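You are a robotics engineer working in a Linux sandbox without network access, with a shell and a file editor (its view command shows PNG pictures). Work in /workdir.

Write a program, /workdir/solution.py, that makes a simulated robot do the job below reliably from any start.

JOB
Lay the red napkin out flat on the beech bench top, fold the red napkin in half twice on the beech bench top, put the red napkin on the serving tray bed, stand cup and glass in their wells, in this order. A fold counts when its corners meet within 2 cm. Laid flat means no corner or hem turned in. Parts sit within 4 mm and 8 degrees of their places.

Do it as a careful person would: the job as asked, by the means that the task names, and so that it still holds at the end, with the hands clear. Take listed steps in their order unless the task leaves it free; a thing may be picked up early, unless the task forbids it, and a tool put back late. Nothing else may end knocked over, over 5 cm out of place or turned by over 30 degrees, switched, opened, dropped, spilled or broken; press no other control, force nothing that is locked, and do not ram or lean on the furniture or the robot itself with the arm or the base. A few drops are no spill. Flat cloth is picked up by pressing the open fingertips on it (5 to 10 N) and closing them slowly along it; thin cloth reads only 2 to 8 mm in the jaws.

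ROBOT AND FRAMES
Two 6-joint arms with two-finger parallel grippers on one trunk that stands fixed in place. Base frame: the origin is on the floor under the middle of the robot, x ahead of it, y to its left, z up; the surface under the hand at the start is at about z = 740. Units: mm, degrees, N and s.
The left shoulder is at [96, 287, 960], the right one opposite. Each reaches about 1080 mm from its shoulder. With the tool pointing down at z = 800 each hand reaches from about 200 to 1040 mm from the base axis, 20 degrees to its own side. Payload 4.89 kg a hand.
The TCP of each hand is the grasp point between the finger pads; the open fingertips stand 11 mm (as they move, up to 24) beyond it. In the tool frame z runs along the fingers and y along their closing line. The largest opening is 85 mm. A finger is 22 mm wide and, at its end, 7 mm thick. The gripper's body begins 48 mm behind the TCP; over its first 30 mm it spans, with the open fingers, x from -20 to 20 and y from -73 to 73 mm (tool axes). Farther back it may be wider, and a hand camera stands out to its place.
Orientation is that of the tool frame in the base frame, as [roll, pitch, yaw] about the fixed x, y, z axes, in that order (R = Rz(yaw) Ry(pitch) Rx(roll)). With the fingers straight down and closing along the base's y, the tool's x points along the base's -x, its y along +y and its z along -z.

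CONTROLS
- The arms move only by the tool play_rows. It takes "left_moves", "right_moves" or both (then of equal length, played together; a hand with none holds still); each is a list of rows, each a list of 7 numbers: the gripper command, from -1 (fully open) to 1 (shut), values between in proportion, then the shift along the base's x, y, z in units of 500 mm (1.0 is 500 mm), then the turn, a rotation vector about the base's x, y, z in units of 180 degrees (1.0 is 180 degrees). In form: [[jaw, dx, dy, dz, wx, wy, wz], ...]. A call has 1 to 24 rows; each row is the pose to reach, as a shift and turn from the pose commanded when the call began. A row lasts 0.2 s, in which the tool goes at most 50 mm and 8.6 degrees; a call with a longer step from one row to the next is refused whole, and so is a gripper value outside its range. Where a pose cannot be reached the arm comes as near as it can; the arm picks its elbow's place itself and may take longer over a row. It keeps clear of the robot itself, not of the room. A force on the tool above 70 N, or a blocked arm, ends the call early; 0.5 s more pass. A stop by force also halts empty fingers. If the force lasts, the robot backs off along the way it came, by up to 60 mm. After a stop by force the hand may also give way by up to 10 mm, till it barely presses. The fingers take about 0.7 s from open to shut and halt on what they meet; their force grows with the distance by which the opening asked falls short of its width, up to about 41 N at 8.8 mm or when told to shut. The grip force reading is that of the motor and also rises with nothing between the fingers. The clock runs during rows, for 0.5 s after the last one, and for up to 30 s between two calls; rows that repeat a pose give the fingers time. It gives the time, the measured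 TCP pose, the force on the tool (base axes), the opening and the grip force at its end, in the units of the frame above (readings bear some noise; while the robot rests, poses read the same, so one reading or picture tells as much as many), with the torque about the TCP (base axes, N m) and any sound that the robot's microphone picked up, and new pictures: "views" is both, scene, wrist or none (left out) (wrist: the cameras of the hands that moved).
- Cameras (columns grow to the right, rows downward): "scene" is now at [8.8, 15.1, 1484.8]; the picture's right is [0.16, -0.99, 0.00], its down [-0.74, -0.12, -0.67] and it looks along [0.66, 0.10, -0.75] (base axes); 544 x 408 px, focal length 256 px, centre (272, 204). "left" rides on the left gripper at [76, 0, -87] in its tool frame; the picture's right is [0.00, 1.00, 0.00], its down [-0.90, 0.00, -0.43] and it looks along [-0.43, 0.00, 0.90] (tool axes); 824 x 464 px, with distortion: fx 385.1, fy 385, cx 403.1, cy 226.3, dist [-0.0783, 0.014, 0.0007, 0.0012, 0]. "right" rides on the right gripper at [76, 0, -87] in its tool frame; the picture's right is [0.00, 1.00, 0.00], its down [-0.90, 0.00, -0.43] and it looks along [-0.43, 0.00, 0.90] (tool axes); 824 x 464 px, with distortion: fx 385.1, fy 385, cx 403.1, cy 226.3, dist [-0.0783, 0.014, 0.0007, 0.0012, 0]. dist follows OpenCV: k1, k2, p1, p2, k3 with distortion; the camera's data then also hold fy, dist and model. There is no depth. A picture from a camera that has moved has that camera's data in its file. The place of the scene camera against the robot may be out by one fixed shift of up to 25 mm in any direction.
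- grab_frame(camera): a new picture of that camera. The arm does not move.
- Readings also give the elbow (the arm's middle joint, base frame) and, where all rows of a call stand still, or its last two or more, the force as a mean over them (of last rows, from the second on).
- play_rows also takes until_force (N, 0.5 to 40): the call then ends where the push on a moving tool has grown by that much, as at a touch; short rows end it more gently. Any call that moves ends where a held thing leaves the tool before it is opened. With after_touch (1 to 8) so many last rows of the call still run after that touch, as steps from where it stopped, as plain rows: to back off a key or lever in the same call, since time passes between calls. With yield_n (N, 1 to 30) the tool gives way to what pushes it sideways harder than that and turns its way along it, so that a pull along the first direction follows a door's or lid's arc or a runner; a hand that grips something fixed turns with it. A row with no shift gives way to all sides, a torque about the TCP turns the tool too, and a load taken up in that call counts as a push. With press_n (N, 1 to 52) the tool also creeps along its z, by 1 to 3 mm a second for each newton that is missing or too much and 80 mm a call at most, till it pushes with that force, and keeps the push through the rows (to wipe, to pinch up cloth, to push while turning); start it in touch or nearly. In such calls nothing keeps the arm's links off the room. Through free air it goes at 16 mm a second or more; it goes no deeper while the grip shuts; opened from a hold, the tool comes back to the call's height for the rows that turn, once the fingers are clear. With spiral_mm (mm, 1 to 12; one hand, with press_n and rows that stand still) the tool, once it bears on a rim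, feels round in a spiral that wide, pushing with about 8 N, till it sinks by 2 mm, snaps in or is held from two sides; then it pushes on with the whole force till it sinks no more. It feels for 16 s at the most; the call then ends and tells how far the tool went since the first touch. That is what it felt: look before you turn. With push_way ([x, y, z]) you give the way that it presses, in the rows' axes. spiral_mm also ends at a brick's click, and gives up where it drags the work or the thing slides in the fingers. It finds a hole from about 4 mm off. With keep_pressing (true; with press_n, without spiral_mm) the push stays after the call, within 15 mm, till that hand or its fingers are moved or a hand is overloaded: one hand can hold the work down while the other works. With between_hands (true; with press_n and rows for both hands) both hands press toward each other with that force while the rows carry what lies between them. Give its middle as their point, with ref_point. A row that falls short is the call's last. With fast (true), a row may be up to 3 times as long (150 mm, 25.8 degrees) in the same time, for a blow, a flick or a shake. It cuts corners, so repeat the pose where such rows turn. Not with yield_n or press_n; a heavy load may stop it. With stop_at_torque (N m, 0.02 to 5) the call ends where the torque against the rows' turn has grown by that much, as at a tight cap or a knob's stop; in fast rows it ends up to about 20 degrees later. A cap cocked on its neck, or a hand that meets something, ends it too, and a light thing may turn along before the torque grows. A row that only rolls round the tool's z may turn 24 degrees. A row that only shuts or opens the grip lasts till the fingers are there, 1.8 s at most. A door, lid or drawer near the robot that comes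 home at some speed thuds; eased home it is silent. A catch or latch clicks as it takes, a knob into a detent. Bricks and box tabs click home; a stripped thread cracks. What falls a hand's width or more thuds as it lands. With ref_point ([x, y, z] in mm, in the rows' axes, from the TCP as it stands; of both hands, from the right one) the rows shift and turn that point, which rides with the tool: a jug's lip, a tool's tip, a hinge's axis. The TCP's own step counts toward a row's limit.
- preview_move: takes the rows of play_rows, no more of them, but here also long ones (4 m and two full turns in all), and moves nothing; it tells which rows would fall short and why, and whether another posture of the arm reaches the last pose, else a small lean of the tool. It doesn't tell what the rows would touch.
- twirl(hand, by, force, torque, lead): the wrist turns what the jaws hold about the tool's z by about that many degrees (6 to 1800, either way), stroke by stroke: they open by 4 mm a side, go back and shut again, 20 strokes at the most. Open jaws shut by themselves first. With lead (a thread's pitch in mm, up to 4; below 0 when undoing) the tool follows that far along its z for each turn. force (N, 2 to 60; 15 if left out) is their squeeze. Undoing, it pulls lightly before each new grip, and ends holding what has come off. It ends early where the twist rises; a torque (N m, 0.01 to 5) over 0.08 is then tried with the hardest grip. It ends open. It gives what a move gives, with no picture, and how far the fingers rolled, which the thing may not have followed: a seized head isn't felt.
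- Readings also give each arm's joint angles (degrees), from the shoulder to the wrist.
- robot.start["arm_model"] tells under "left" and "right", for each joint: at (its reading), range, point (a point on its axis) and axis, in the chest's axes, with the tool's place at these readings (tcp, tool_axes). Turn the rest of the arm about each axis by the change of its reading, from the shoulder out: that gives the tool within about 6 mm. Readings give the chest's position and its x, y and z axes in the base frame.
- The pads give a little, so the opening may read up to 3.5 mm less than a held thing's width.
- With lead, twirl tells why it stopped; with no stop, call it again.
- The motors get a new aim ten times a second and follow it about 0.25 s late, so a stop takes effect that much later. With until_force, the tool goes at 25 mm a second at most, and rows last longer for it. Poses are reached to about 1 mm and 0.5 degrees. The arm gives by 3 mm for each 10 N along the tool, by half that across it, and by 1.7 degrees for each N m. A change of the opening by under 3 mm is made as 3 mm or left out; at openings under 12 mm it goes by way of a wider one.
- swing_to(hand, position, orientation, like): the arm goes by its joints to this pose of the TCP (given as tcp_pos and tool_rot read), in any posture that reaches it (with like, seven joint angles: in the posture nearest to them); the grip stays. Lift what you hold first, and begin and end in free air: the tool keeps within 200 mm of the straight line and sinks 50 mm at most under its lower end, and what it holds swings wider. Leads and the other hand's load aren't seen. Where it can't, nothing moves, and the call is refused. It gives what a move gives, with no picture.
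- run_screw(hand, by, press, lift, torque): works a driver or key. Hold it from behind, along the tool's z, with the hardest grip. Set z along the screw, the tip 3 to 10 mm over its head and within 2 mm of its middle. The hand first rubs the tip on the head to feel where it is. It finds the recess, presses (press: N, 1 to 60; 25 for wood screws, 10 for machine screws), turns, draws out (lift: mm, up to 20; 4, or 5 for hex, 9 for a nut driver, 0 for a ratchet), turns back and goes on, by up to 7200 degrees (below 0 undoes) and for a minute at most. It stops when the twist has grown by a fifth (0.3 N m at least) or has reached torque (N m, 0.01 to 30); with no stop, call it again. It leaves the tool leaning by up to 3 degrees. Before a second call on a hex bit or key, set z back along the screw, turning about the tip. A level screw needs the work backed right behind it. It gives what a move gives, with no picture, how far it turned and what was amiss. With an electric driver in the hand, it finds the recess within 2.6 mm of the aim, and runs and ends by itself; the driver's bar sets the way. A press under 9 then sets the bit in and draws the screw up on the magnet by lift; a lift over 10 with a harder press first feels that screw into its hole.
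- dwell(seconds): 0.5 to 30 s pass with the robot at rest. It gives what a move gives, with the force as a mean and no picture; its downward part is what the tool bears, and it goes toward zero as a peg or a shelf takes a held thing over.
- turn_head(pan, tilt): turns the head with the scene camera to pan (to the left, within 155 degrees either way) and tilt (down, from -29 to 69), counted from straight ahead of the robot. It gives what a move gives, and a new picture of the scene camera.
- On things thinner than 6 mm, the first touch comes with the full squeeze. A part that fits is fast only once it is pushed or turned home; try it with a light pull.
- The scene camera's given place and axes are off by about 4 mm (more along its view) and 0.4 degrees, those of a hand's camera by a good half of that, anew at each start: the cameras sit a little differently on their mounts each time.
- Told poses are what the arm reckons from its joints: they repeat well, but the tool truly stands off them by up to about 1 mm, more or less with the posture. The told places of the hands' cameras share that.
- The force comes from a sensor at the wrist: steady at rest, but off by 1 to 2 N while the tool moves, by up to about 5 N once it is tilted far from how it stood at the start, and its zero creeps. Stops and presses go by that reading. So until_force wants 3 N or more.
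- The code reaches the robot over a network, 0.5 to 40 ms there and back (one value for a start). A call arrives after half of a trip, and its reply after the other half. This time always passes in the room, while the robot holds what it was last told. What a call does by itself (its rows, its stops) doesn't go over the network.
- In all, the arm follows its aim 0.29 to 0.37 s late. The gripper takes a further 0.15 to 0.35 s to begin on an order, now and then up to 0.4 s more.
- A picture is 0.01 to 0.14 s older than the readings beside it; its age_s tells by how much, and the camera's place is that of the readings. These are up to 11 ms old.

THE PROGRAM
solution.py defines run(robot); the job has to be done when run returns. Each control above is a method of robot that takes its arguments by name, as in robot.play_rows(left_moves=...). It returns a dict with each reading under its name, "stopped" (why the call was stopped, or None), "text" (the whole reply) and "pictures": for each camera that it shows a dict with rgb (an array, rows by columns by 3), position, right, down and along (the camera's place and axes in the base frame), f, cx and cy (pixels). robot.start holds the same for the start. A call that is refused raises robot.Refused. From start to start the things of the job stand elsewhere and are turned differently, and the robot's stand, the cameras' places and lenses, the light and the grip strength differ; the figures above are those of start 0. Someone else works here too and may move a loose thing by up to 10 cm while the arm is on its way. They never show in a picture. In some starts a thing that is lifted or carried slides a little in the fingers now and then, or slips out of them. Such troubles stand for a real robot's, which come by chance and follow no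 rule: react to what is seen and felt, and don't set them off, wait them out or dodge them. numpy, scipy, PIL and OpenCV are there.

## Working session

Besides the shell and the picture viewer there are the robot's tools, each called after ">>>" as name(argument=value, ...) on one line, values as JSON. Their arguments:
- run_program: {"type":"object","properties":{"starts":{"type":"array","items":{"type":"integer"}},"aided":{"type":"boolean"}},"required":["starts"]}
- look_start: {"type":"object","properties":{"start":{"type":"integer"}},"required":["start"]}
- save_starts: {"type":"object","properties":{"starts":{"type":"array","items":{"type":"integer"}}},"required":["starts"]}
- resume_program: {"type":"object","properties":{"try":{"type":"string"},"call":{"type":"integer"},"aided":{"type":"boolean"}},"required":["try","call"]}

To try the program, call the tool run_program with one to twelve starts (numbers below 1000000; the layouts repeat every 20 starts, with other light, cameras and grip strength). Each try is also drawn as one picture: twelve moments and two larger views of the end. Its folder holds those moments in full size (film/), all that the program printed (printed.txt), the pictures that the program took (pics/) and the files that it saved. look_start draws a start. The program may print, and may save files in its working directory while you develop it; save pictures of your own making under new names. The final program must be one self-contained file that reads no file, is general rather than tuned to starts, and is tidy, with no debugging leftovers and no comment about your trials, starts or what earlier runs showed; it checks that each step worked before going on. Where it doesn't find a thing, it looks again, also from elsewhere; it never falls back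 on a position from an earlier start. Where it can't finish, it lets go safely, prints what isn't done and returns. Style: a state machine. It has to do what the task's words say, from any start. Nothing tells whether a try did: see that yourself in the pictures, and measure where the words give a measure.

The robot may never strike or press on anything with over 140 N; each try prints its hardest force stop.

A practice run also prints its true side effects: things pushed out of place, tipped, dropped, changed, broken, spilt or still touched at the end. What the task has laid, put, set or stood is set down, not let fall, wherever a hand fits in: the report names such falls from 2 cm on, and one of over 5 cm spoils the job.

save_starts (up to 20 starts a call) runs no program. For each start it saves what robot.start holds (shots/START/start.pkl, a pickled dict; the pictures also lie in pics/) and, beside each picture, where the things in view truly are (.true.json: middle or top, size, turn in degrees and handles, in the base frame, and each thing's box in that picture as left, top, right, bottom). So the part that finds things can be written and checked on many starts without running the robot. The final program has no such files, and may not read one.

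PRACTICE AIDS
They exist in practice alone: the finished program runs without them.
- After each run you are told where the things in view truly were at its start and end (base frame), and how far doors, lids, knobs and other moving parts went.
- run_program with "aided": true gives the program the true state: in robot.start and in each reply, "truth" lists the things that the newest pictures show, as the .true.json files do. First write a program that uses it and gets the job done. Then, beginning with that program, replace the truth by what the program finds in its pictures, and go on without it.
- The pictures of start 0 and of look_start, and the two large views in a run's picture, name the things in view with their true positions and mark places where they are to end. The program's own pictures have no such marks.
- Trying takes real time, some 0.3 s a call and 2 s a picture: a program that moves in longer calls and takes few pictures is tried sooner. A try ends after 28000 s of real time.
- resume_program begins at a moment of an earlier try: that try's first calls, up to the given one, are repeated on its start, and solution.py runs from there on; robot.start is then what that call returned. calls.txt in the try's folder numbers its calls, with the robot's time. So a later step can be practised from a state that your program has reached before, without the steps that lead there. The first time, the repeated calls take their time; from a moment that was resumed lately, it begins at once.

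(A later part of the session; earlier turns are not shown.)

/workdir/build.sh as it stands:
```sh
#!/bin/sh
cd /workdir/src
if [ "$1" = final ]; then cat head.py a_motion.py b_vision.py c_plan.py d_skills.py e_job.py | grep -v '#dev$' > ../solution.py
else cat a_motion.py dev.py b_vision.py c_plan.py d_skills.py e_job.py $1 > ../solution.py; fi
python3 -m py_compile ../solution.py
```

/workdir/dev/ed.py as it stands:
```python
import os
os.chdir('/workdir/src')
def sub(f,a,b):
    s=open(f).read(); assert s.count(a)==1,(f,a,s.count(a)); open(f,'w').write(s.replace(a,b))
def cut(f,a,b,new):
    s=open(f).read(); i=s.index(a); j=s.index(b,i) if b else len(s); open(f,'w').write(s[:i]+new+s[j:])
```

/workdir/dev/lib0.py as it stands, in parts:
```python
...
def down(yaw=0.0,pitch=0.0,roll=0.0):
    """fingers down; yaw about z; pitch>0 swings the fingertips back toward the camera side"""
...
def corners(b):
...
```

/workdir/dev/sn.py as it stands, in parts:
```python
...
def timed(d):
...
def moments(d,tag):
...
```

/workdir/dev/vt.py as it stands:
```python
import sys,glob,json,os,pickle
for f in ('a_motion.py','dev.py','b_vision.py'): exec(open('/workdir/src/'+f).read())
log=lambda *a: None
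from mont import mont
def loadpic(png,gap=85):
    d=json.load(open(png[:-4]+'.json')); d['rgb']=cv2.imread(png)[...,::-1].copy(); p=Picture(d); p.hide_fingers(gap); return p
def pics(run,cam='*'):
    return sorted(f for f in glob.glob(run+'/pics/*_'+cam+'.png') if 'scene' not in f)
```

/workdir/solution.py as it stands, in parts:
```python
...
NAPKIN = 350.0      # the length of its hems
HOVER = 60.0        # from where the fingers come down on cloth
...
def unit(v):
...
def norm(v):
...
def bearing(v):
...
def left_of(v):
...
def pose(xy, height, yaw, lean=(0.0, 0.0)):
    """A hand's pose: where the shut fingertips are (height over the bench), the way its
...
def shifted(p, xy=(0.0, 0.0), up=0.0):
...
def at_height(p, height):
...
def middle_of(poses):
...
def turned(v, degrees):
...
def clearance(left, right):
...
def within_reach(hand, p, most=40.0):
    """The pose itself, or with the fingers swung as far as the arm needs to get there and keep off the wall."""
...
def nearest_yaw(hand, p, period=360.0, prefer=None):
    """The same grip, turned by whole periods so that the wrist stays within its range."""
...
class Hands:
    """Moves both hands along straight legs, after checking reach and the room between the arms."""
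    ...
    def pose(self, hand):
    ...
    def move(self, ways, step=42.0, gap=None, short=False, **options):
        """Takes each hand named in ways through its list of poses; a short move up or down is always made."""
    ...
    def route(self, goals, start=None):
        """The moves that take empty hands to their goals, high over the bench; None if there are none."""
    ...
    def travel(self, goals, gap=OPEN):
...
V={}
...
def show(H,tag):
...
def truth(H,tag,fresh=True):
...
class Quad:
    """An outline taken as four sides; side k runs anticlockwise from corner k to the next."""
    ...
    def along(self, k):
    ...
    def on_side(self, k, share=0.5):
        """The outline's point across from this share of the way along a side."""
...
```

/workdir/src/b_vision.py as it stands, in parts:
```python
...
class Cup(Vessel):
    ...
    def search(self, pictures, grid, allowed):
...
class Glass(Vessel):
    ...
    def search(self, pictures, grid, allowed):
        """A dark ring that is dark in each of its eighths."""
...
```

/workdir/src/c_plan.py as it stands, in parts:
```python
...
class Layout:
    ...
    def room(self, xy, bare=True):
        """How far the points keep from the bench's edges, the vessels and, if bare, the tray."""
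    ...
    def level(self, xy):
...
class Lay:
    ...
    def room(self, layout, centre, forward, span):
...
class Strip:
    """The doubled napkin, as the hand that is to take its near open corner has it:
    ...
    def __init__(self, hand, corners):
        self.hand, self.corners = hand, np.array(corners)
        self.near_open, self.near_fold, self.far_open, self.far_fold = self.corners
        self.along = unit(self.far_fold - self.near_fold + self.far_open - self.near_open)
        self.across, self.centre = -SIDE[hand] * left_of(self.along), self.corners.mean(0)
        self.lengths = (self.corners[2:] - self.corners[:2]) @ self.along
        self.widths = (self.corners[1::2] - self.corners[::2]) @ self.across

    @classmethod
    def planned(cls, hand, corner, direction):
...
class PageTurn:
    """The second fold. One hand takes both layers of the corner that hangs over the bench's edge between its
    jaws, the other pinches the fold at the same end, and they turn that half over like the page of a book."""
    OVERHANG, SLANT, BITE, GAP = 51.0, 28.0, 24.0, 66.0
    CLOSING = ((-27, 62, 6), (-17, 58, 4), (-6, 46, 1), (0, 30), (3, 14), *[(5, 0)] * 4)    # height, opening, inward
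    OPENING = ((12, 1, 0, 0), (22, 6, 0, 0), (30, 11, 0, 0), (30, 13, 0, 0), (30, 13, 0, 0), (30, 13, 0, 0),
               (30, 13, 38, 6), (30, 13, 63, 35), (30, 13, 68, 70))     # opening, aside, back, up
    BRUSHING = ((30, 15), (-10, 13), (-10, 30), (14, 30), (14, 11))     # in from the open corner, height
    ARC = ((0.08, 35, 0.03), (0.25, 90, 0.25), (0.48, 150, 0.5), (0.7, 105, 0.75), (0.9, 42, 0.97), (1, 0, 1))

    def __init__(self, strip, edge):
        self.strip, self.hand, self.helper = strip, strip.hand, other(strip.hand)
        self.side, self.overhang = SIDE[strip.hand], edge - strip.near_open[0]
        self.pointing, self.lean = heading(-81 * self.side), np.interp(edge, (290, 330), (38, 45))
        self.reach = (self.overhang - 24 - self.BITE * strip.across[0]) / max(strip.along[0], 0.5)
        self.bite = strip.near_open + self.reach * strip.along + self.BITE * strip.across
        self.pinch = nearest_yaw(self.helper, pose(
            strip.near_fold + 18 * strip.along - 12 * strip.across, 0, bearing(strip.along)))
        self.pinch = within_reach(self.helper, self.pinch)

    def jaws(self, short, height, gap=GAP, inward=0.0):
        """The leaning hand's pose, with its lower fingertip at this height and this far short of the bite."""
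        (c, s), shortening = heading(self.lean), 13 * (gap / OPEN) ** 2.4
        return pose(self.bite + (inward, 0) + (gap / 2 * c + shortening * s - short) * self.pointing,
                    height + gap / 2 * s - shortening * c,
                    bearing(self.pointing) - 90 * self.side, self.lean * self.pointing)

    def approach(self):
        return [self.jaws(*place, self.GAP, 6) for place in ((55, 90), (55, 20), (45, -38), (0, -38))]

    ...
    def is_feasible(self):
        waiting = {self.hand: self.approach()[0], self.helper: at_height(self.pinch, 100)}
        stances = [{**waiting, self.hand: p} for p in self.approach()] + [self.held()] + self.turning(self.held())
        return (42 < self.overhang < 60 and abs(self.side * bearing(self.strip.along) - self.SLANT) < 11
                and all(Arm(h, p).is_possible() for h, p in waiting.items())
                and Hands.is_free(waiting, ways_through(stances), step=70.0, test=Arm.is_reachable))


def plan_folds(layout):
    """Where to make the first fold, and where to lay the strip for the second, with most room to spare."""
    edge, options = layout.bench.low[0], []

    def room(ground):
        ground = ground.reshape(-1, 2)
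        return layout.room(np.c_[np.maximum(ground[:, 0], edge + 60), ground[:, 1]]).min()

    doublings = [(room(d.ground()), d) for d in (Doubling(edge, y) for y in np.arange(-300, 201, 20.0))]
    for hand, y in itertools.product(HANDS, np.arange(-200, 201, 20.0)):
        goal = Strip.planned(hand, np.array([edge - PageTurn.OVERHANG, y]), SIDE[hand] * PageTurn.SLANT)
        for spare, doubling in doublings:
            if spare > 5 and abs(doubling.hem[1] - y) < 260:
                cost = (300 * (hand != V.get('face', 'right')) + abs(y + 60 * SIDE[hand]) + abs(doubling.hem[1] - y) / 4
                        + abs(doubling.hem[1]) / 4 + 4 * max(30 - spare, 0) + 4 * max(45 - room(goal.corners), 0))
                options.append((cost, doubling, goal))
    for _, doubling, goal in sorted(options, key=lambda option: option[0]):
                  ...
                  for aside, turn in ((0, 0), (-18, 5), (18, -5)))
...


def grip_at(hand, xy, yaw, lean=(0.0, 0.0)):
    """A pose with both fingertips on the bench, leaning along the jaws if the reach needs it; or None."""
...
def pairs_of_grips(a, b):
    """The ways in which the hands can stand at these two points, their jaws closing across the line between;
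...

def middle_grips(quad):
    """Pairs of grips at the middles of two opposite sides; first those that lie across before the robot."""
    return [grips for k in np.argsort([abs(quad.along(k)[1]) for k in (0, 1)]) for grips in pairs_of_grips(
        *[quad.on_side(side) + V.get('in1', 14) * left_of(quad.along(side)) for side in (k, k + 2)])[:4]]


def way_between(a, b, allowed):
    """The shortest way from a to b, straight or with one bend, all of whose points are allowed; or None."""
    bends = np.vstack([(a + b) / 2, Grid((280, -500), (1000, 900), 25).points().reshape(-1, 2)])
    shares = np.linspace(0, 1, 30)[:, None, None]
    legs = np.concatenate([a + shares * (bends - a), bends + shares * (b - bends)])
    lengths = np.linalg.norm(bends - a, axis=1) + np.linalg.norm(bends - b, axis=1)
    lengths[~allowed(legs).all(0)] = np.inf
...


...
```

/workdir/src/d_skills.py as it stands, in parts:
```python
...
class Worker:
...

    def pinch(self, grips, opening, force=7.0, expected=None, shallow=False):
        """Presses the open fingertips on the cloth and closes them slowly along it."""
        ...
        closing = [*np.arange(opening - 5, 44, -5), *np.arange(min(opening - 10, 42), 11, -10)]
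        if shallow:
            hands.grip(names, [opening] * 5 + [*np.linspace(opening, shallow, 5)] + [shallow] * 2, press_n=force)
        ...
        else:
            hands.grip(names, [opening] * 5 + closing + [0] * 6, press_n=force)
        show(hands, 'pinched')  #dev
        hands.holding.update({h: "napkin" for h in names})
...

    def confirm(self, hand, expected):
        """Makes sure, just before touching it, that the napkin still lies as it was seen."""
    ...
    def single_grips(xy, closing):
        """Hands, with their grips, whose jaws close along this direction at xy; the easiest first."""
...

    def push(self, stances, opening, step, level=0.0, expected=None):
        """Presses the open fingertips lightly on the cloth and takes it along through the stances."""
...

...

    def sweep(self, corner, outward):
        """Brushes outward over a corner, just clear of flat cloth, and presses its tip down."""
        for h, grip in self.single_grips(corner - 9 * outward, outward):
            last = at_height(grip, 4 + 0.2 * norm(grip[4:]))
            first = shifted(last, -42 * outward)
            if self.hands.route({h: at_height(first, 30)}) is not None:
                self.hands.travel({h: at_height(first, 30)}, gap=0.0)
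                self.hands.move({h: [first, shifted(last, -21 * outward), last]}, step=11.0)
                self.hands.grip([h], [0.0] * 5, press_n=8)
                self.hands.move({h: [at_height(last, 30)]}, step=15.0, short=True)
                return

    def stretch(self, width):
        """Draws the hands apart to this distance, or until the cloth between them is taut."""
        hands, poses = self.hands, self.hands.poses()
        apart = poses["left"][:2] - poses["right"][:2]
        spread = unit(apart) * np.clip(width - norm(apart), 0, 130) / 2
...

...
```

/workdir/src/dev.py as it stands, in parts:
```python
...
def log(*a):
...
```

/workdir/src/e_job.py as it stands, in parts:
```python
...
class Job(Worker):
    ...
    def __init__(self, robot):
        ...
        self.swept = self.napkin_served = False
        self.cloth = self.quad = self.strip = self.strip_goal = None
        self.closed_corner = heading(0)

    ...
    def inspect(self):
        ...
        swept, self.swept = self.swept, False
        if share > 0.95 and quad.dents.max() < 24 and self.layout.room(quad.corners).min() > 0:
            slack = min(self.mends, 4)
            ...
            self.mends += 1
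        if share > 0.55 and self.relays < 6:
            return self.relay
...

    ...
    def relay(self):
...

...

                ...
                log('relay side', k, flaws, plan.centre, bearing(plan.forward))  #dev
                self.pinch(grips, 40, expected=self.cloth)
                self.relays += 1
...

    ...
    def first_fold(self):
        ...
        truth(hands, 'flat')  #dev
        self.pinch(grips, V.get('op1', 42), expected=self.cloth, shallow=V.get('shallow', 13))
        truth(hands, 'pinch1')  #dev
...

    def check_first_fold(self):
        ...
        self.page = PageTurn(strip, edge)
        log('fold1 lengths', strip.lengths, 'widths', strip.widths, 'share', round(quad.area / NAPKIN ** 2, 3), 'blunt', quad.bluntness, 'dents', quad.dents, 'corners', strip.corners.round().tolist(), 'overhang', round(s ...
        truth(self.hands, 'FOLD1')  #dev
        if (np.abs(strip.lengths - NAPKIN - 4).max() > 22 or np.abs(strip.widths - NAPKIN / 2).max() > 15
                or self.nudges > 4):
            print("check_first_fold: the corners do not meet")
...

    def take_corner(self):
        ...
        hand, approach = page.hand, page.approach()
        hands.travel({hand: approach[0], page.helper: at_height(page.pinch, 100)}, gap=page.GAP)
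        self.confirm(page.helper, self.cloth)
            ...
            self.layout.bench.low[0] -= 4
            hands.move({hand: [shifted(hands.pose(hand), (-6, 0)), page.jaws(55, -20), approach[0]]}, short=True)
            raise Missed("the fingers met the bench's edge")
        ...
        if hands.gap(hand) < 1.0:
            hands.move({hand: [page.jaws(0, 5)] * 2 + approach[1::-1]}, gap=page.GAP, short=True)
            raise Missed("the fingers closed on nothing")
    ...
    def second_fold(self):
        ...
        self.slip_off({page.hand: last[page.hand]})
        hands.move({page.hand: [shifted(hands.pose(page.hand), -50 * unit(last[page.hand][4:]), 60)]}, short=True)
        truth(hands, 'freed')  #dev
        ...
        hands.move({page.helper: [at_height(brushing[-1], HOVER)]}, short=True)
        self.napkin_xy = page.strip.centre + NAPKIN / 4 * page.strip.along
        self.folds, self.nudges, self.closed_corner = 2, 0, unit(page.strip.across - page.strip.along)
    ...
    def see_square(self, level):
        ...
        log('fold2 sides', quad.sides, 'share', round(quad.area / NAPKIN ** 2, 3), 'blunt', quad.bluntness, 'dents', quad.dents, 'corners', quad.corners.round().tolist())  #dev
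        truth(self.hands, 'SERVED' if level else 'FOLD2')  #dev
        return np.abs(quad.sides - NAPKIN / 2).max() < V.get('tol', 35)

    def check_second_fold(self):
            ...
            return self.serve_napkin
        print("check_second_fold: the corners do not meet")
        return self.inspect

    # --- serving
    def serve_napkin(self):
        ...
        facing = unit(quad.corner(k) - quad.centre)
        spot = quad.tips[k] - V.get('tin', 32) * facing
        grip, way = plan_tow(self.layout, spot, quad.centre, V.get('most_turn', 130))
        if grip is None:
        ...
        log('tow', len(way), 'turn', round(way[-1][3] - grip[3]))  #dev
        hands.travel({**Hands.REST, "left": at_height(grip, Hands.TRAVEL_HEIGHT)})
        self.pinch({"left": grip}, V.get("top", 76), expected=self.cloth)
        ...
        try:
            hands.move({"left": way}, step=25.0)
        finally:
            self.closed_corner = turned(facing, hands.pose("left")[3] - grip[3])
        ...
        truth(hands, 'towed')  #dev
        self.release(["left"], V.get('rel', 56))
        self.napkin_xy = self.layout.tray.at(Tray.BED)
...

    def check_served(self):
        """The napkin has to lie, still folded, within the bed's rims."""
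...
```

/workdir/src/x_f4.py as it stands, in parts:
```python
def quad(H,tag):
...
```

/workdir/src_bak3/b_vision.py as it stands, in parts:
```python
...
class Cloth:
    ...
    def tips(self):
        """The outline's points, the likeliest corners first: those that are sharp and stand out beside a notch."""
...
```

```bash
cd /workdir/dev; cat > fe.py <<'E'
import sys,glob,re,numpy as np
for run in sys.argv[1:]:
  for d in sorted(glob.glob(f'/workdir/runs/{run}_start*')):
    txt=open(d+'/log.txt').read(); m=re.search(r'layout \[ *([\d.]+)',txt)
    if not m: continue
    edge=float(m[1]); last=None
    for l in txt.split('\n'):
        if l.startswith('F1 plan'): hand=re.search(r'(left|right)',l)[1]
        if l.startswith('fold1 len'): oh=l.split('overhang')[1]
        if l.startswith('T ') and '[[' in l:
            tag=l.split()[1]; oc=np.array(eval(l[l.index('[['):l.index(']]')+2]),float)
            if tag=='FOLD1': last=oc
            if tag=='corner':
                k=np.argsort(last[:,0])[:2]; k=k[np.argsort(oc[k,2])]; o=np.array([edge,last[k[1],1],740])
                print(run,d[-4:],hand[0],oh,'own',k,'before bot/top',(last[k]-o).astype(int).tolist(),'gripped',(oc[k]-o).astype(int).tolist())
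E
python3 fe.py 102 103 104; grep -n "take_corner\|^pinched" ../runs/104_start2011/log.txt | cut -c1-220 | tail -4; python3 - <<'E'
from sn import *
ims=[]
for s in ('2011','2009'):
    d=f'/workdir/runs/104_start{s}'; t0,t1,oc=moments(d,'corner')[0]
    F=[f for t,f in timed(d) if t0<t<=t1+0.05 and 'scene' not in f]; print(F)
    ims.append(cv2.imread(F[-1]))
cv2.imwrite('m.png',np.hstack(ims))
E
```

```text
102 2002 l  51 slant 28 own [3 2] before bot/top [[-25, 8, -22], [-34, 0, -28]] gripped [[-25, 8, 26], [-39, 6, 27]]
102 2003 l  50 slant 29 own [3 2] before bot/top [[-23, 7, -28], [-30, 0, -31]] gripped [[-30, 7, -18], [-39, 8, 28]]
102 2004 l  50 slant 29 own [3 2] before bot/top [[-27, -8, -14], [-33, 0, -29]] gripped [[-29, -3, 15], [-40, 7, 27]]
102 2005 r  52 slant -29 own [0 1] before bot/top [[-39, 3, -27], [-45, 0, 1]] gripped [[-43, -2, 25], [-34, -8, 31]]
102 2007 l  45 slant 29 own [3 2] before bot/top [[-30, -8, -19], [-31, 0, -30]] gripped [[-32, -2, 20], [-40, 9, 31]]
102 2009 l  51 slant 28 own [3 2] before bot/top [[-26, 7, -22], [-31, 0, -31]] gripped [[-32, 10, 0], [-42, 5, 25]]
102 2012 l  58 slant 30 own [2 3] before bot/top [[-34, -22, -25], [-30, 0, -21]] gripped [[-39, -7, 21], [-30, -3, 23]]
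102 2013 r  57 slant -29 own [0 1] before bot/top [[-33, 6, -30], [-38, 0, -16]] gripped [[-40, 0, 26], [-28, -10, 34]]
102 2016 l  49 slant 29 own [3 2] before bot/top [[-26, 6, -29], [-35, 0, -29]] gripped [[-25, -2, 15], [-39, 13, 31]]
103 2005 r  52 slant -28 own [0 1] before bot/top [[-41, 4, -1], [-34, 0, 1]] gripped [[-37, -1, 23], [-27, -5, 26]]
103 2009 r  52 slant -28 own [0 1] before bot/top [[-36, 3, -21], [-36, 0, 1]] gripped [[-38, -1, 26], [-28, -6, 30]]
103 2011 l  51 slant 28 own [3 2] before bot/top [[-25, -17, -28], [-26, 0, -37]] gripped [[-38, -12, 12], [-30, -7, 16]]
103 2013 r  51 slant -28 own [0 1] before bot/top [[-31, 9, -28], [-32, 0, -10]] gripped [[-37, 3, 22], [-26, -4, 28]]
104 2000 r  50 slant -28 own [0 1] before bot/top [[-39, 3, -21], [-35, 0, -12]] gripped [[-40, -1, 26], [-31, -5, 29]]
104 2001 r  51 slant -28 own [0 1] before bot/top [[-38, 4, -12], [-31, 0, -11]] gripped [[-35, 0, 28], [-26, -4, 32]]
104 2002 r  52 slant -28 own [0 1] before bot/top [[-34, -2, -23], [-29, 0, -15]] gripped [[-37, -6, 25], [-30, -10, 29]]
104 2003 r  50 slant -28 own [0 1] before bot/top [[-36, 2, -12], [-30, 0, -3]] gripped [[-33, -2, 24], [-24, -5, 26]]
104 2005 r  51 slant -28 own [0 1] before bot/top [[-29, 5, -39], [-42, 0, -22]] gripped [[-37, 7, 11], [-42, -11, 31]]
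104 2006 r  50 slant -28 own [0 1] before bot/top [[-34, 8, -26], [-37, 0, -8]] gripped [[-41, 0, 28], [-29, -5, 32]]
104 2007 r  51 slant -28 own [0 1] before bot/top [[-34, 5, -31], [-42, 0, -3]] gripped [[-42, 0, 27], [-33, -6, 32]]
104 2008 l  51 slant 28 own [2 3] before bot/top [[-26, -41, -42], [-22, 0, -42]] gripped [[-45, -23, -10], [-23, -16, 10]]
104 2009 r  51 slant -28 own [0 1] before bot/top [[-37, 5, -24], [-35, 0, -14]] gripped [[-41, 2, 24], [-32, -3, 28]]
104 2011 l  51 slant 28 own [3 2] before bot/top [[-19, 5, -33], [-30, 0, -35]] gripped [[-19, -4, 13], [-41, 6, 30]]
74:== take_corner 350.7
76:pinched t 367.1 | l [258.0, -137.0, 744.9, -170.7, 6.1, -37.7] F[0.1, -0.6, 0.6] gap 2.3 ff 6.1 | r [318.0, -265.9, 840.5, 28.4, -3.6, -2.4] F[0.3, -0.1, 0.6] gap 66.1 ff 0.1
79:pinched t 383.7 | l [264.6, -149.1, 755.3, -171.2, 5.7, -37.4] F[0.0, -0.5, 0.9] gap 2.3 ff 6.6 | r [318.8, -265.2, 741.9, 28.6, -3.1, -2.2] F[-0.7, 0.0, 12.8] gap 2.3 ff 5.7
108:pinched t 464.5 | l [485.1, 18.3, 742.3, 108.4, -0.1, -0.3] F[0.0, 0.2, 6.6] gap 4.2 ff 8.1 | r [429.5, -479.5, 1059.7, -0.3, 0.1, -0.1] F[0.1, 0.0, 0.2] gap 85.1 ff 0.0
['/workdir/runs/104_start2011/pics/192_right.png', '/workdir/runs/104_start2011/pics/195_left.png']
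['/workdir/runs/104_start2009/pics/142_left.png', '/workdir/runs/104_start2009/pics/145_right.png']
```

View /workdir/dev/m.png

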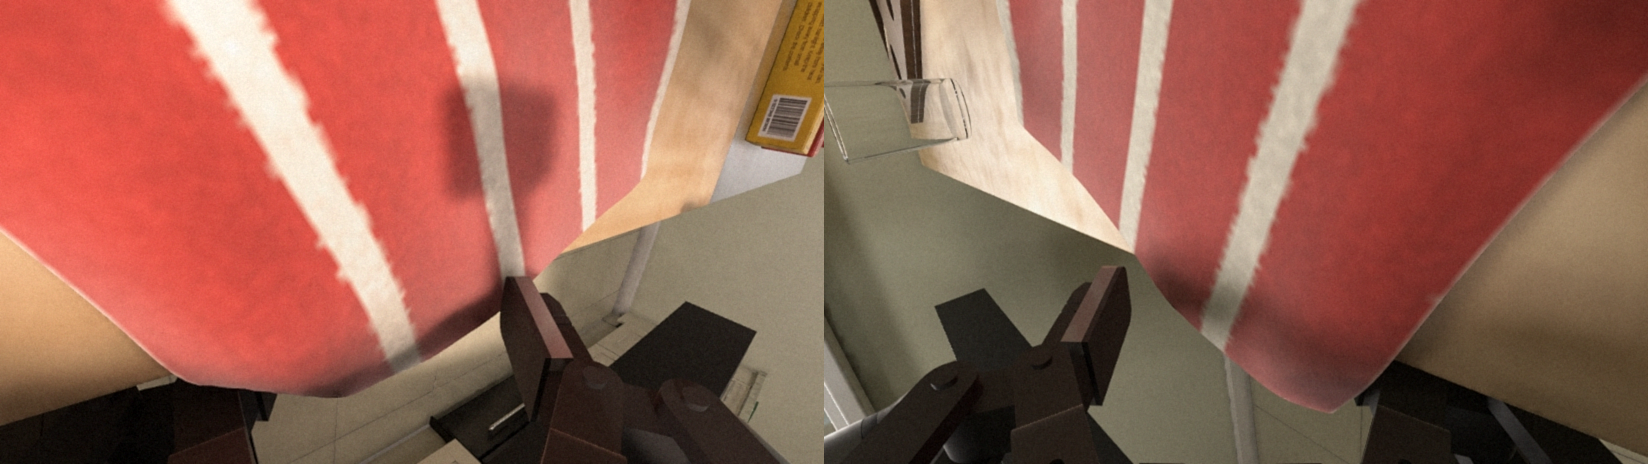

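```bash
cd /workdir/dev; cat > p2.py <<'E'
from ed import *
# plain pinch again
sub('d_skills.py',', expected=None, shallow=False):',', expected=None):')
cut('d_skills.py','        if shallow:','        show(hands, \'pinched\')','        hands.grip(names, [opening] * 5 + closing + [0] * 6, press_n=force)\n')
sub('e_job.py',"self.pinch(grips, V.get('op1', 42), expected=self.cloth, shallow=V.get('shallow', 13))","self.pinch(grips, 40, expected=self.cloth)")
sub('e_job.py',"V.get('in1', 14)","14")
# slanted first fold
cut('c_plan.py','def middle_grips(quad):','def way_between',
'''def middle_grips(quad):
    """Pairs of grips at the middles of two opposite sides; first those that lie across before the robot.
    Creases leave the napkin a little askew, so the line between the grips is turned to share out that error."""
    options = []
    for k in np.argsort([abs(quad.along(k)[1]) for k in (0, 1)]):
        skew = np.cos(np.pi * k) * (quad.diagonals[0] - quad.diagonals[1])
        share = 0.5 + V.get('slant', 3) * np.tanh(skew / 7) / NAPKIN
        options += pairs_of_grips(*[quad.on_side(side, share) + 14 * left_of(quad.along(side)) for side in (k, k + 2)])[:4]
    return options


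''')
# smoothing
cut('d_skills.py','    def sweep(self, corner, outward):','    def stretch(',
'''    def sweep(self, corner, outward):
        """Brushes outward over a corner, clear of flat cloth, and presses its tip down."""
        for h, grip in self.single_grips(corner - 10 * outward, outward):
            last = at_height(grip, 9 + 0.2 * norm(grip[4:]))
            first = shifted(last, -30 * outward)
            if self.hands.route({h: at_height(first, 30)}) is not None:
                self.hands.travel({h: at_height(first, 30)}, gap=0.0)
                self.hands.move({h: [first, last, shifted(last, up=-5)]}, step=11.0)
                self.tamp(h)
                return

    def tamp(self, hand):
        self.hands.grip([hand], [0.0] * 5, press_n=8)
        self.hands.move({hand: [at_height(self.hands.pose(hand), 40)]}, step=20.0, short=True)

''')
cut('e_job.py','        if share > 0.95 and quad.dents.max() < 24','        if share > 0.55',
'''        if share > 0.95 and quad.dents.max() < 26 and self.layout.room(quad.corners).min() > -3:
            slack = min(self.mends, 4)
            if not swept and share > 0.968 - 0.003 * slack:
                return self.smooth_corners
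            if share > 0.978 - 0.003 * slack and shortest > NAPKIN - 19 - 3 * slack and bluntest < 12.5 + slack:
                return self.first_fold
            self.mends += 1
''')
# after the second fold
cut('e_job.py',"        hands.move({page.hand: [shifted(hands.pose(page.hand), -50","        self.napkin_xy = page.strip.centre",
'''        hands.travel({page.hand: Hands.REST[page.hand]})
        truth(hands, 'freed')  #dev
        self.open_corner = page.strip.far_open + drift
        tip = within_reach(page.helper, pose(self.open_corner + 13 * unit(page.strip.across - page.strip.along), 45, pin[3]))
        hands.move({page.helper: [at_height(pin, 45), tip]}, short=True)
        hands.move({page.helper: [at_height(tip, 11)]}, step=10.0, short=True)
        self.tamp(page.helper)
''')
sub('c_plan.py',"    BRUSHING = ((30, 15), (-10, 13), (-10, 30), (14, 30), (14, 11))     # in from the open corner, height\n","")
# the left hand's bite
sub('c_plan.py','''    OVERHANG, SLANT, BITE, GAP = 51.0, 28.0, 24.0, 66.0
    CLOSING = ((-27, 62, 6), (-17, 58, 4), (-6, 46, 1), (0, 30), (3, 14), *[(5, 0)] * 4)    # height, opening, inward
''','''    SLANT, BITE = 28.0, 24.0
    OVERHANG = {"left": 60.0, "right": 51.0}    # at the left hand's end the lower layer is the shorter one
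    CLOSING = ((-27, 62, 0.8), (-17, 58, 0.5), (-6, 46, 0.15), (0, 30), (3, 14), *[(5, 0)] * 4)  # height, opening, inward
''')
cut('c_plan.py','        self.reach = (self.overhang - 24','        self.pinch = nearest_yaw(',
'''        extra = self.OVERHANG[self.hand] - self.OVERHANG["right"]
        self.gap, self.depth, self.scoop = 66 + 1.2 * extra, 38 + 0.8 * extra, 6 + 0.8 * extra
        self.reach = (self.overhang - 18 - self.scoop - self.BITE * strip.across[0]) / max(strip.along[0], 0.5)
        self.bite = strip.near_open + self.reach * strip.along + self.BITE * strip.across
''')
sub('c_plan.py','def jaws(self, short, height, gap=GAP, inward=0.0):','def jaws(self, short, height, gap, inward=0.0):')
sub('c_plan.py','return pose(self.bite + (inward, 0) + (gap','return pose(self.bite + (inward * self.scoop, 0) + (gap')
sub('c_plan.py','return [self.jaws(*place, self.GAP, 6) for place in ((55, 90), (55, 20), (45, -38), (0, -38))]',
 'return [self.jaws(*place, self.gap, 1) for place in ((55, 90), (55, 20), (45, -self.depth), (0, -self.depth))]')
sub('c_plan.py','return (42 < self.overhang < 60 and','return (abs(self.overhang - self.OVERHANG[self.hand]) < 8 and')
sub('c_plan.py','edge - PageTurn.OVERHANG, y','edge - PageTurn.OVERHANG[hand], y')
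sub('e_job.py','at_height(page.pinch, 100)}, gap=page.GAP)','at_height(page.pinch, 100)}, gap=page.gap)')
sub('e_job.py','page.jaws(55, -20), approach[0]','page.jaws(55, -20, page.gap), approach[0]')
sub('e_job.py','[page.jaws(0, 5)] * 2 + approach[1::-1]}, gap=page.GAP','[page.jaws(0, 5, page.gap)] * 2 + approach[1::-1]}, gap=page.gap')
for k,v in (('lv',14),('lu',-5),('hu',16),('hv',12),('ll',42),('hl',30)): sub('c_plan.py',f"V.get('{k}', {v})",str(v))
sub('c_plan.py','(self.reach + -5)','(self.reach - 5)')
sub('c_plan.py',"V.get('face', 'right')",'"right"')
# the tow's grip, with the open corner held down
cut('e_job.py','''        hands.travel({**Hands.REST, "left": at_height(grip, Hands.TRAVEL_HEIGHT)})''','''        try:
            hands.move({"left": way}''',
'''        self.take_closed_corner(grip, quad.tips[(k + 2) % 4] + 24 * facing)
''')
sub('e_job.py','''    def check_served(self):''','''    def take_closed_corner(self, grip, open_corner):
        """Gathers the closed corner in the left hand, while the right one keeps the layers at the open corner in line."""
        hands, toward = self.hands, unit(grip[:2] - open_corner)
        pins = (grip_at("right", open_corner, bearing(toward) + turn, lean * toward)
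                for lean in (0, 10, 20) for turn in (180, 90, -90, 0))
        above = {"left": at_height(grip, HOVER)}
        pin = next((p for p in pins if p is not None and clearance(grip, p) > Hands.ROOM + 10
                    and hands.route({**above, "right": at_height(p, HOVER)}) is not None), None)
        log('pin', pin)  #dev
        if not V.get('hold', 1): pin = None  #dev
        hands.travel({**above, "right": Hands.REST["right"] if pin is None else at_height(pin, HOVER)}, gap=76.0)
        self.confirm("left", self.cloth)
        if pin is not None:
            hands.grip(["right"], [0.0])
            hands.move({"right": [at_height(pin, 12 + self.layout.level(pin))]}, step=20.0, short=True)
            hands.grip(["right"], [0.0] * 6, press_n=8, keep_pressing=True)
            truth(hands, 'held')  #dev
        self.pinch({"left": grip}, 76)
        truth(hands, 'towgrip')  #dev
        hands.move({"left": [at_height(shifted(grip, -5 * toward), 32)]}, step=12.0, short=True)
        truth(hands, 'towlift')  #dev
        if pin is not None:
            hands.travel({"right": Hands.REST["right"]}, gap=0.0)
        truth(hands, 'unpinned')  #dev

    def check_served(self):''')
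sub('e_job.py',"V.get('tin', 32)","32")
sub('e_job.py',"V.get('rel', 56)","56")
sub('e_job.py',"V.get('most_turn', 130)","130")
# the strip's test
sub('c_plan.py','''        self.widths = (self.corners[1::2] - self.corners[::2]) @ self.across
''','''        self.widths = (self.corners[1::2] - self.corners[::2]) @ self.across
        self.skew = (self.corners[1::2] - self.corners[::2]).mean(0) @ self.along
''')
sub('e_job.py',"'widths', strip.widths,","'widths', strip.widths, 'skew', round(strip.skew, 1),")
sub('e_job.py','''        if (np.abs(strip.lengths - NAPKIN - 4).max() > 22 or np.abs(strip.widths - NAPKIN / 2).max() > 15
                or self.nudges > 4):''','''        slack = 6 * (self.nudges > 0)
        if (np.abs(strip.lengths - NAPKIN - 12).max() > 15 + slack or abs(strip.skew) > 14 + slack
                or np.abs(strip.widths - NAPKIN / 2 - 4).max() > 11 + slack or self.nudges > 4):''')
sub('e_job.py',"self.cloth = self.quad = self.strip = self.strip_goal = None","self.cloth = self.quad = self.strip = self.strip_goal = self.open_corner = None")
sub('e_job.py',"        truth(self.hands, 'SERVED' if level else 'FOLD2')  #dev\n","        log('  open corner', self.open_corner, 'closed', self.closed_corner * 100)  #dev\n        truth(self.hands, 'SERVED' if level else 'FOLD2')  #dev\n")
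sub('e_job.py','''        print("check_second_fold: the corners do not meet")
''','''        print("check_second_fold: the corners do not meet")
        if V.get('once'): return None  #dev
''')
E
python3 p2.py; cd ..; ./build.sh; cd dev; cat t14r.py | head -20; python3 - <<'E'
import glob,re,numpy as np,sys
sys.path.insert(0,'/workdir')
from solution import *
import solution; solution.log=lambda *a:0
for d in sorted(glob.glob('/workdir/runs/10[2-4]_start*')):
    n=0;s=''
    for l in open(d+'/log.txt'):
        if l.startswith('F1 plan'): hand=re.search(r'(left|right)',l)[1]
        if l.startswith('fold1 len'):
            st=Strip(hand,eval(l[l.index('[['):l.index(']]')+2])); s+=' | %.0f L%s W%s'%(st.skew,st.lengths.round(),st.widths.round())
    if s: print(d[-13:],s)
# slant sign: parallelogram with the (+,+) diagonal longer
class C: pass
c=C(); P=np.array([[0,0],[350,10],[350,360],[0,350.]])+[420,-180]; c.outline=np.vstack([np.linspace(P[i],P[(i+1)%4],240,endpoint=False) for i in range(4)]); c.area=1
for rot in (-3,3):
    o=c.outline; c2=C(); c2.area=1; c2.outline=np.array([turned(p-o.mean(0),rot) for p in o])+o.mean(0)
    q=Quad(c2); g=middle_grips(q)[0]; f=unit(g['left'][:2]-g['right'][:2]); m=middle_of(g)
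    Q=np.array([turned(p-o.mean(0),rot) for p in P])+o.mean(0); refl=lambda p: m+2*((p-m)@f)*f-(p-m)
    print('top - bottom', (refl(Q[0])-Q[1]).round(1), (refl(Q[3])-Q[2]).round(1))
E
```

```text
from t4 import *
V.update(face="right")
for s in (map(int,sys.argv[1:]) if sys.argv[1:] else range(20)):
    t0=time.time(); L,th=layout_of(s); Arm.walls=L.bench.high
    d,g=plan_folds(L); c=(g.centre+(g.far_open+g.far_fold)/2)/2; f=unit(g.across-g.along)
    pg=PageTurn(g,L.bench.low[0]); last=pg.turning(pg.held())[-1]; pin=pg.pin(last)
    gr,w=plan_tow(L,c+92*f,c,130); out=[s,g.hand,'hem',d.hem,'open',g.near_open,'tray',round(L.tray.distance(g.far_open)),'pinclear',round(clearance(**{**last,pg.helper:pin})),'lean',round(norm(last[pg.helper][4:]))]
    if gr is None:
        p,t=tow_start(L,c,bearing(f)); out+=['pre',(p-c).round(),round(wrap(t-bearing(f)))]; gr,w=plan_tow(L,p+100*heading(t),p,130)
    print(*out,'turn',round(w[-1][3]-gr[3]),round(np.abs(np.diff([p[3] for p in w])).sum()),'len',round(np.linalg.norm(np.diff(np.array(w)[:,:2],axis=0),axis=1).sum()),'lean',round(max(norm(p[4:]) for p in w)),'cpu',round(time.time()-t0,1))
102_start2000  | -6 L[354. 359.] W[180. 193.]
102_start2002  | -12 L[369. 359.] W[179. 178.] | -11 L[368. 360.] W[180. 179.]
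102_start2003  | -10 L[368. 360.] W[180. 179.] | -12 L[368. 361.] W[180. 182.]
102_start2004  | -8 L[365. 354.] W[176. 173.] | -9 L[366. 353.] W[178. 175.]
102_start2005  | 5 L[363. 359.] W[179. 179.] | 5 L[362. 357.] W[178. 180.]
102_start2006  | 8 L[371. 356.] W[177. 167.] | 8 L[372. 357.] W[177. 166.] | 8 L[371. 355.] W[178. 167.] | 9 L[371. 354.] W[177. 167.] | 8 L[371. 355.] W[178. 167.] | 9 L[372. 355.] W[177. 166.]
102_start2007  | -3 L[356. 354.] W[173. 171.] | -4 L[356. 354.] W[173. 172.]
102_start2009  | -14 L[372. 357.] W[180. 173.] | -13 L[371. 359.] W[181. 176.]
102_start2012  | -2 L[373. 352.] W[172. 179.] | -0 L[371. 355.] W[173. 180.]
102_start2013  | 14 L[370. 359.] W[174. 181.] | 14 L[370. 357.] W[174. 180.]
102_start2015  | 26 L[356. 358.] W[180. 192.]
102_start2016  | -10 L[365. 359.] W[178. 174.] | -11 L[367. 359.] W[180. 179.]
103_start2000  | -21 L[228. 269.] W[196.   0.]
103_start2002  | 3 L[372. 367.] W[169. 178.]
103_start2005  | 11 L[371. 359.] W[179. 178.] | 14 L[368. 361.] W[179. 179.]
103_start2006  | -1 L[358. 347.] W[171. 170.] | 0 L[357. 350.] W[172. 172.]
103_start2008  | -7 L[382. 350.] W[180. 150.]
103_start2009  | 11 L[366. 360.] W[175. 178.] | 12 L[366. 361.] W[174. 178.]
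103_start2011  | -7 L[356. 353.] W[175. 180.] | -7 L[356. 353.] W[175. 180.]
103_start2013  | 14 L[368. 357.] W[180. 182.] | 15 L[368. 358.] W[180. 182.]
103_start2016  | 7 L[393. 354.] W[146. 149.]
104_start2000  | 13 L[368. 361.] W[178. 180.] | 12 L[367. 362.] W[179. 180.]
104_start2001  | 13 L[370. 360.] W[182. 180.] | 14 L[368. 358.] W[181. 178.]
104_start2002  | 10 L[367. 360.] W[177. 179.] | 11 L[366. 360.] W[177. 178.]
104_start2003  | 13 L[372. 364.] W[183. 182.] | 14 L[370. 363.] W[182. 182.]
104_start2005  | 6 L[353. 362.] W[175. 180.] | 6 L[353. 364.] W[174. 181.]
104_start2006  | 10 L[367. 359.] W[175. 180.] | 10 L[367. 360.] W[175. 182.]
104_start2007  | 10 L[364. 358.] W[176. 180.] | 11 L[363. 359.] W[176. 179.]
104_start2008  | -20 L[360. 355.] W[184. 175.] | -22 L[360. 366.] W[185. 178.] | -22 L[360. 365.] W[185. 179.]
104_start2009  | 10 L[366. 361.] W[179. 181.] | 11 L[367. 361.] W[178. 179.]
104_start2011  | -11 L[365. 358.] W[178. 176.] | -11 L[365. 359.] W[179. 177.]
top - bottom [ 5.3 -4.8] [-5.6 -4.4]
top - bottom [ 5.7 -4.2] [-5.1 -4.9]
```

```bash
cd /workdir; wc -l src/*.py; grep -n "skew" src/*.py
```

```text
   350 src/a_motion.py
   421 src/b_vision.py
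   405 src/c_plan.py
   381 src/d_skills.py
    34 src/dev.py
   455 src/e_job.py
    52 src/x_base.py
    21 src/x_c1.py
    34 src/x_common.py
     5 src/x_e1.py
    27 src/x_e2.py
     6 src/x_e3.py
    13 src/x_e4.py
     8 src/x_e5.py
    12 src/x_e6.py
    17 src/x_f1.py
    11 src/x_f2.py
     8 src/x_f3.py
    19 src/x_f4.py
     4 src/x_f5.py
    18 src/x_f6.py
    17 src/x_g1.py
    16 src/x_g2.py
    15 src/x_g3.py
    10 src/x_go.py
    44 src/x_h.py
    17 src/x_i1.py
    42 src/x_k.py
     2 src/x_k1.py
     2 src/x_k2.py
    36 src/x_m1.py
    39 src/x_n.py
    36 src/x_o.py
    15 src/x_p1.py
    15 src/x_p2.py
    21 src/x_pv.py
    54 src/x_q.py
    58 src/x_r.py
    67 src/x_s.py
    21 src/x_s1.py
    46 src/x_t.py
    26 src/x_u.py
    35 src/x_v.py
    45 src/x_w.py
    20 src/x_y.py
    51 src/x_z.py
    21 src/x_z1.py
  3072 total
src/c_plan.py:158:        self.skew = (self.corners[1::2] - self.corners[::2]).mean(0) @ self.along
src/c_plan.py:334:    Creases leave the napkin a little askew, so the line between the grips is turned to share out that error."""
src/c_plan.py:337:        skew = np.cos(np.pi * k) * (quad.diagonals[0] - quad.diagonals[1])
src/c_plan.py:338:        share = 0.5 + V.get('slant', 3) * np.tanh(skew / 7) / NAPKIN
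src/e_job.py:263:        log('fold1 lengths', strip.lengths, 'widths', strip.widths, 'skew', round(strip.skew, 1), 'share', round(quad.area / NAPKIN ** 2, 3), 'blunt', quad.bluntness, 'dents', quad.dents, 'corners', strip.corners.round().tolist(), 'overhang', round(self.page.overhang), 'slant', round(bearing(strip.along)))  #dev
src/e_job.py:266:        if (np.abs(strip.lengths - NAPKIN - 12).max() > 15 + slack or abs(strip.skew) > 14 + slack
```

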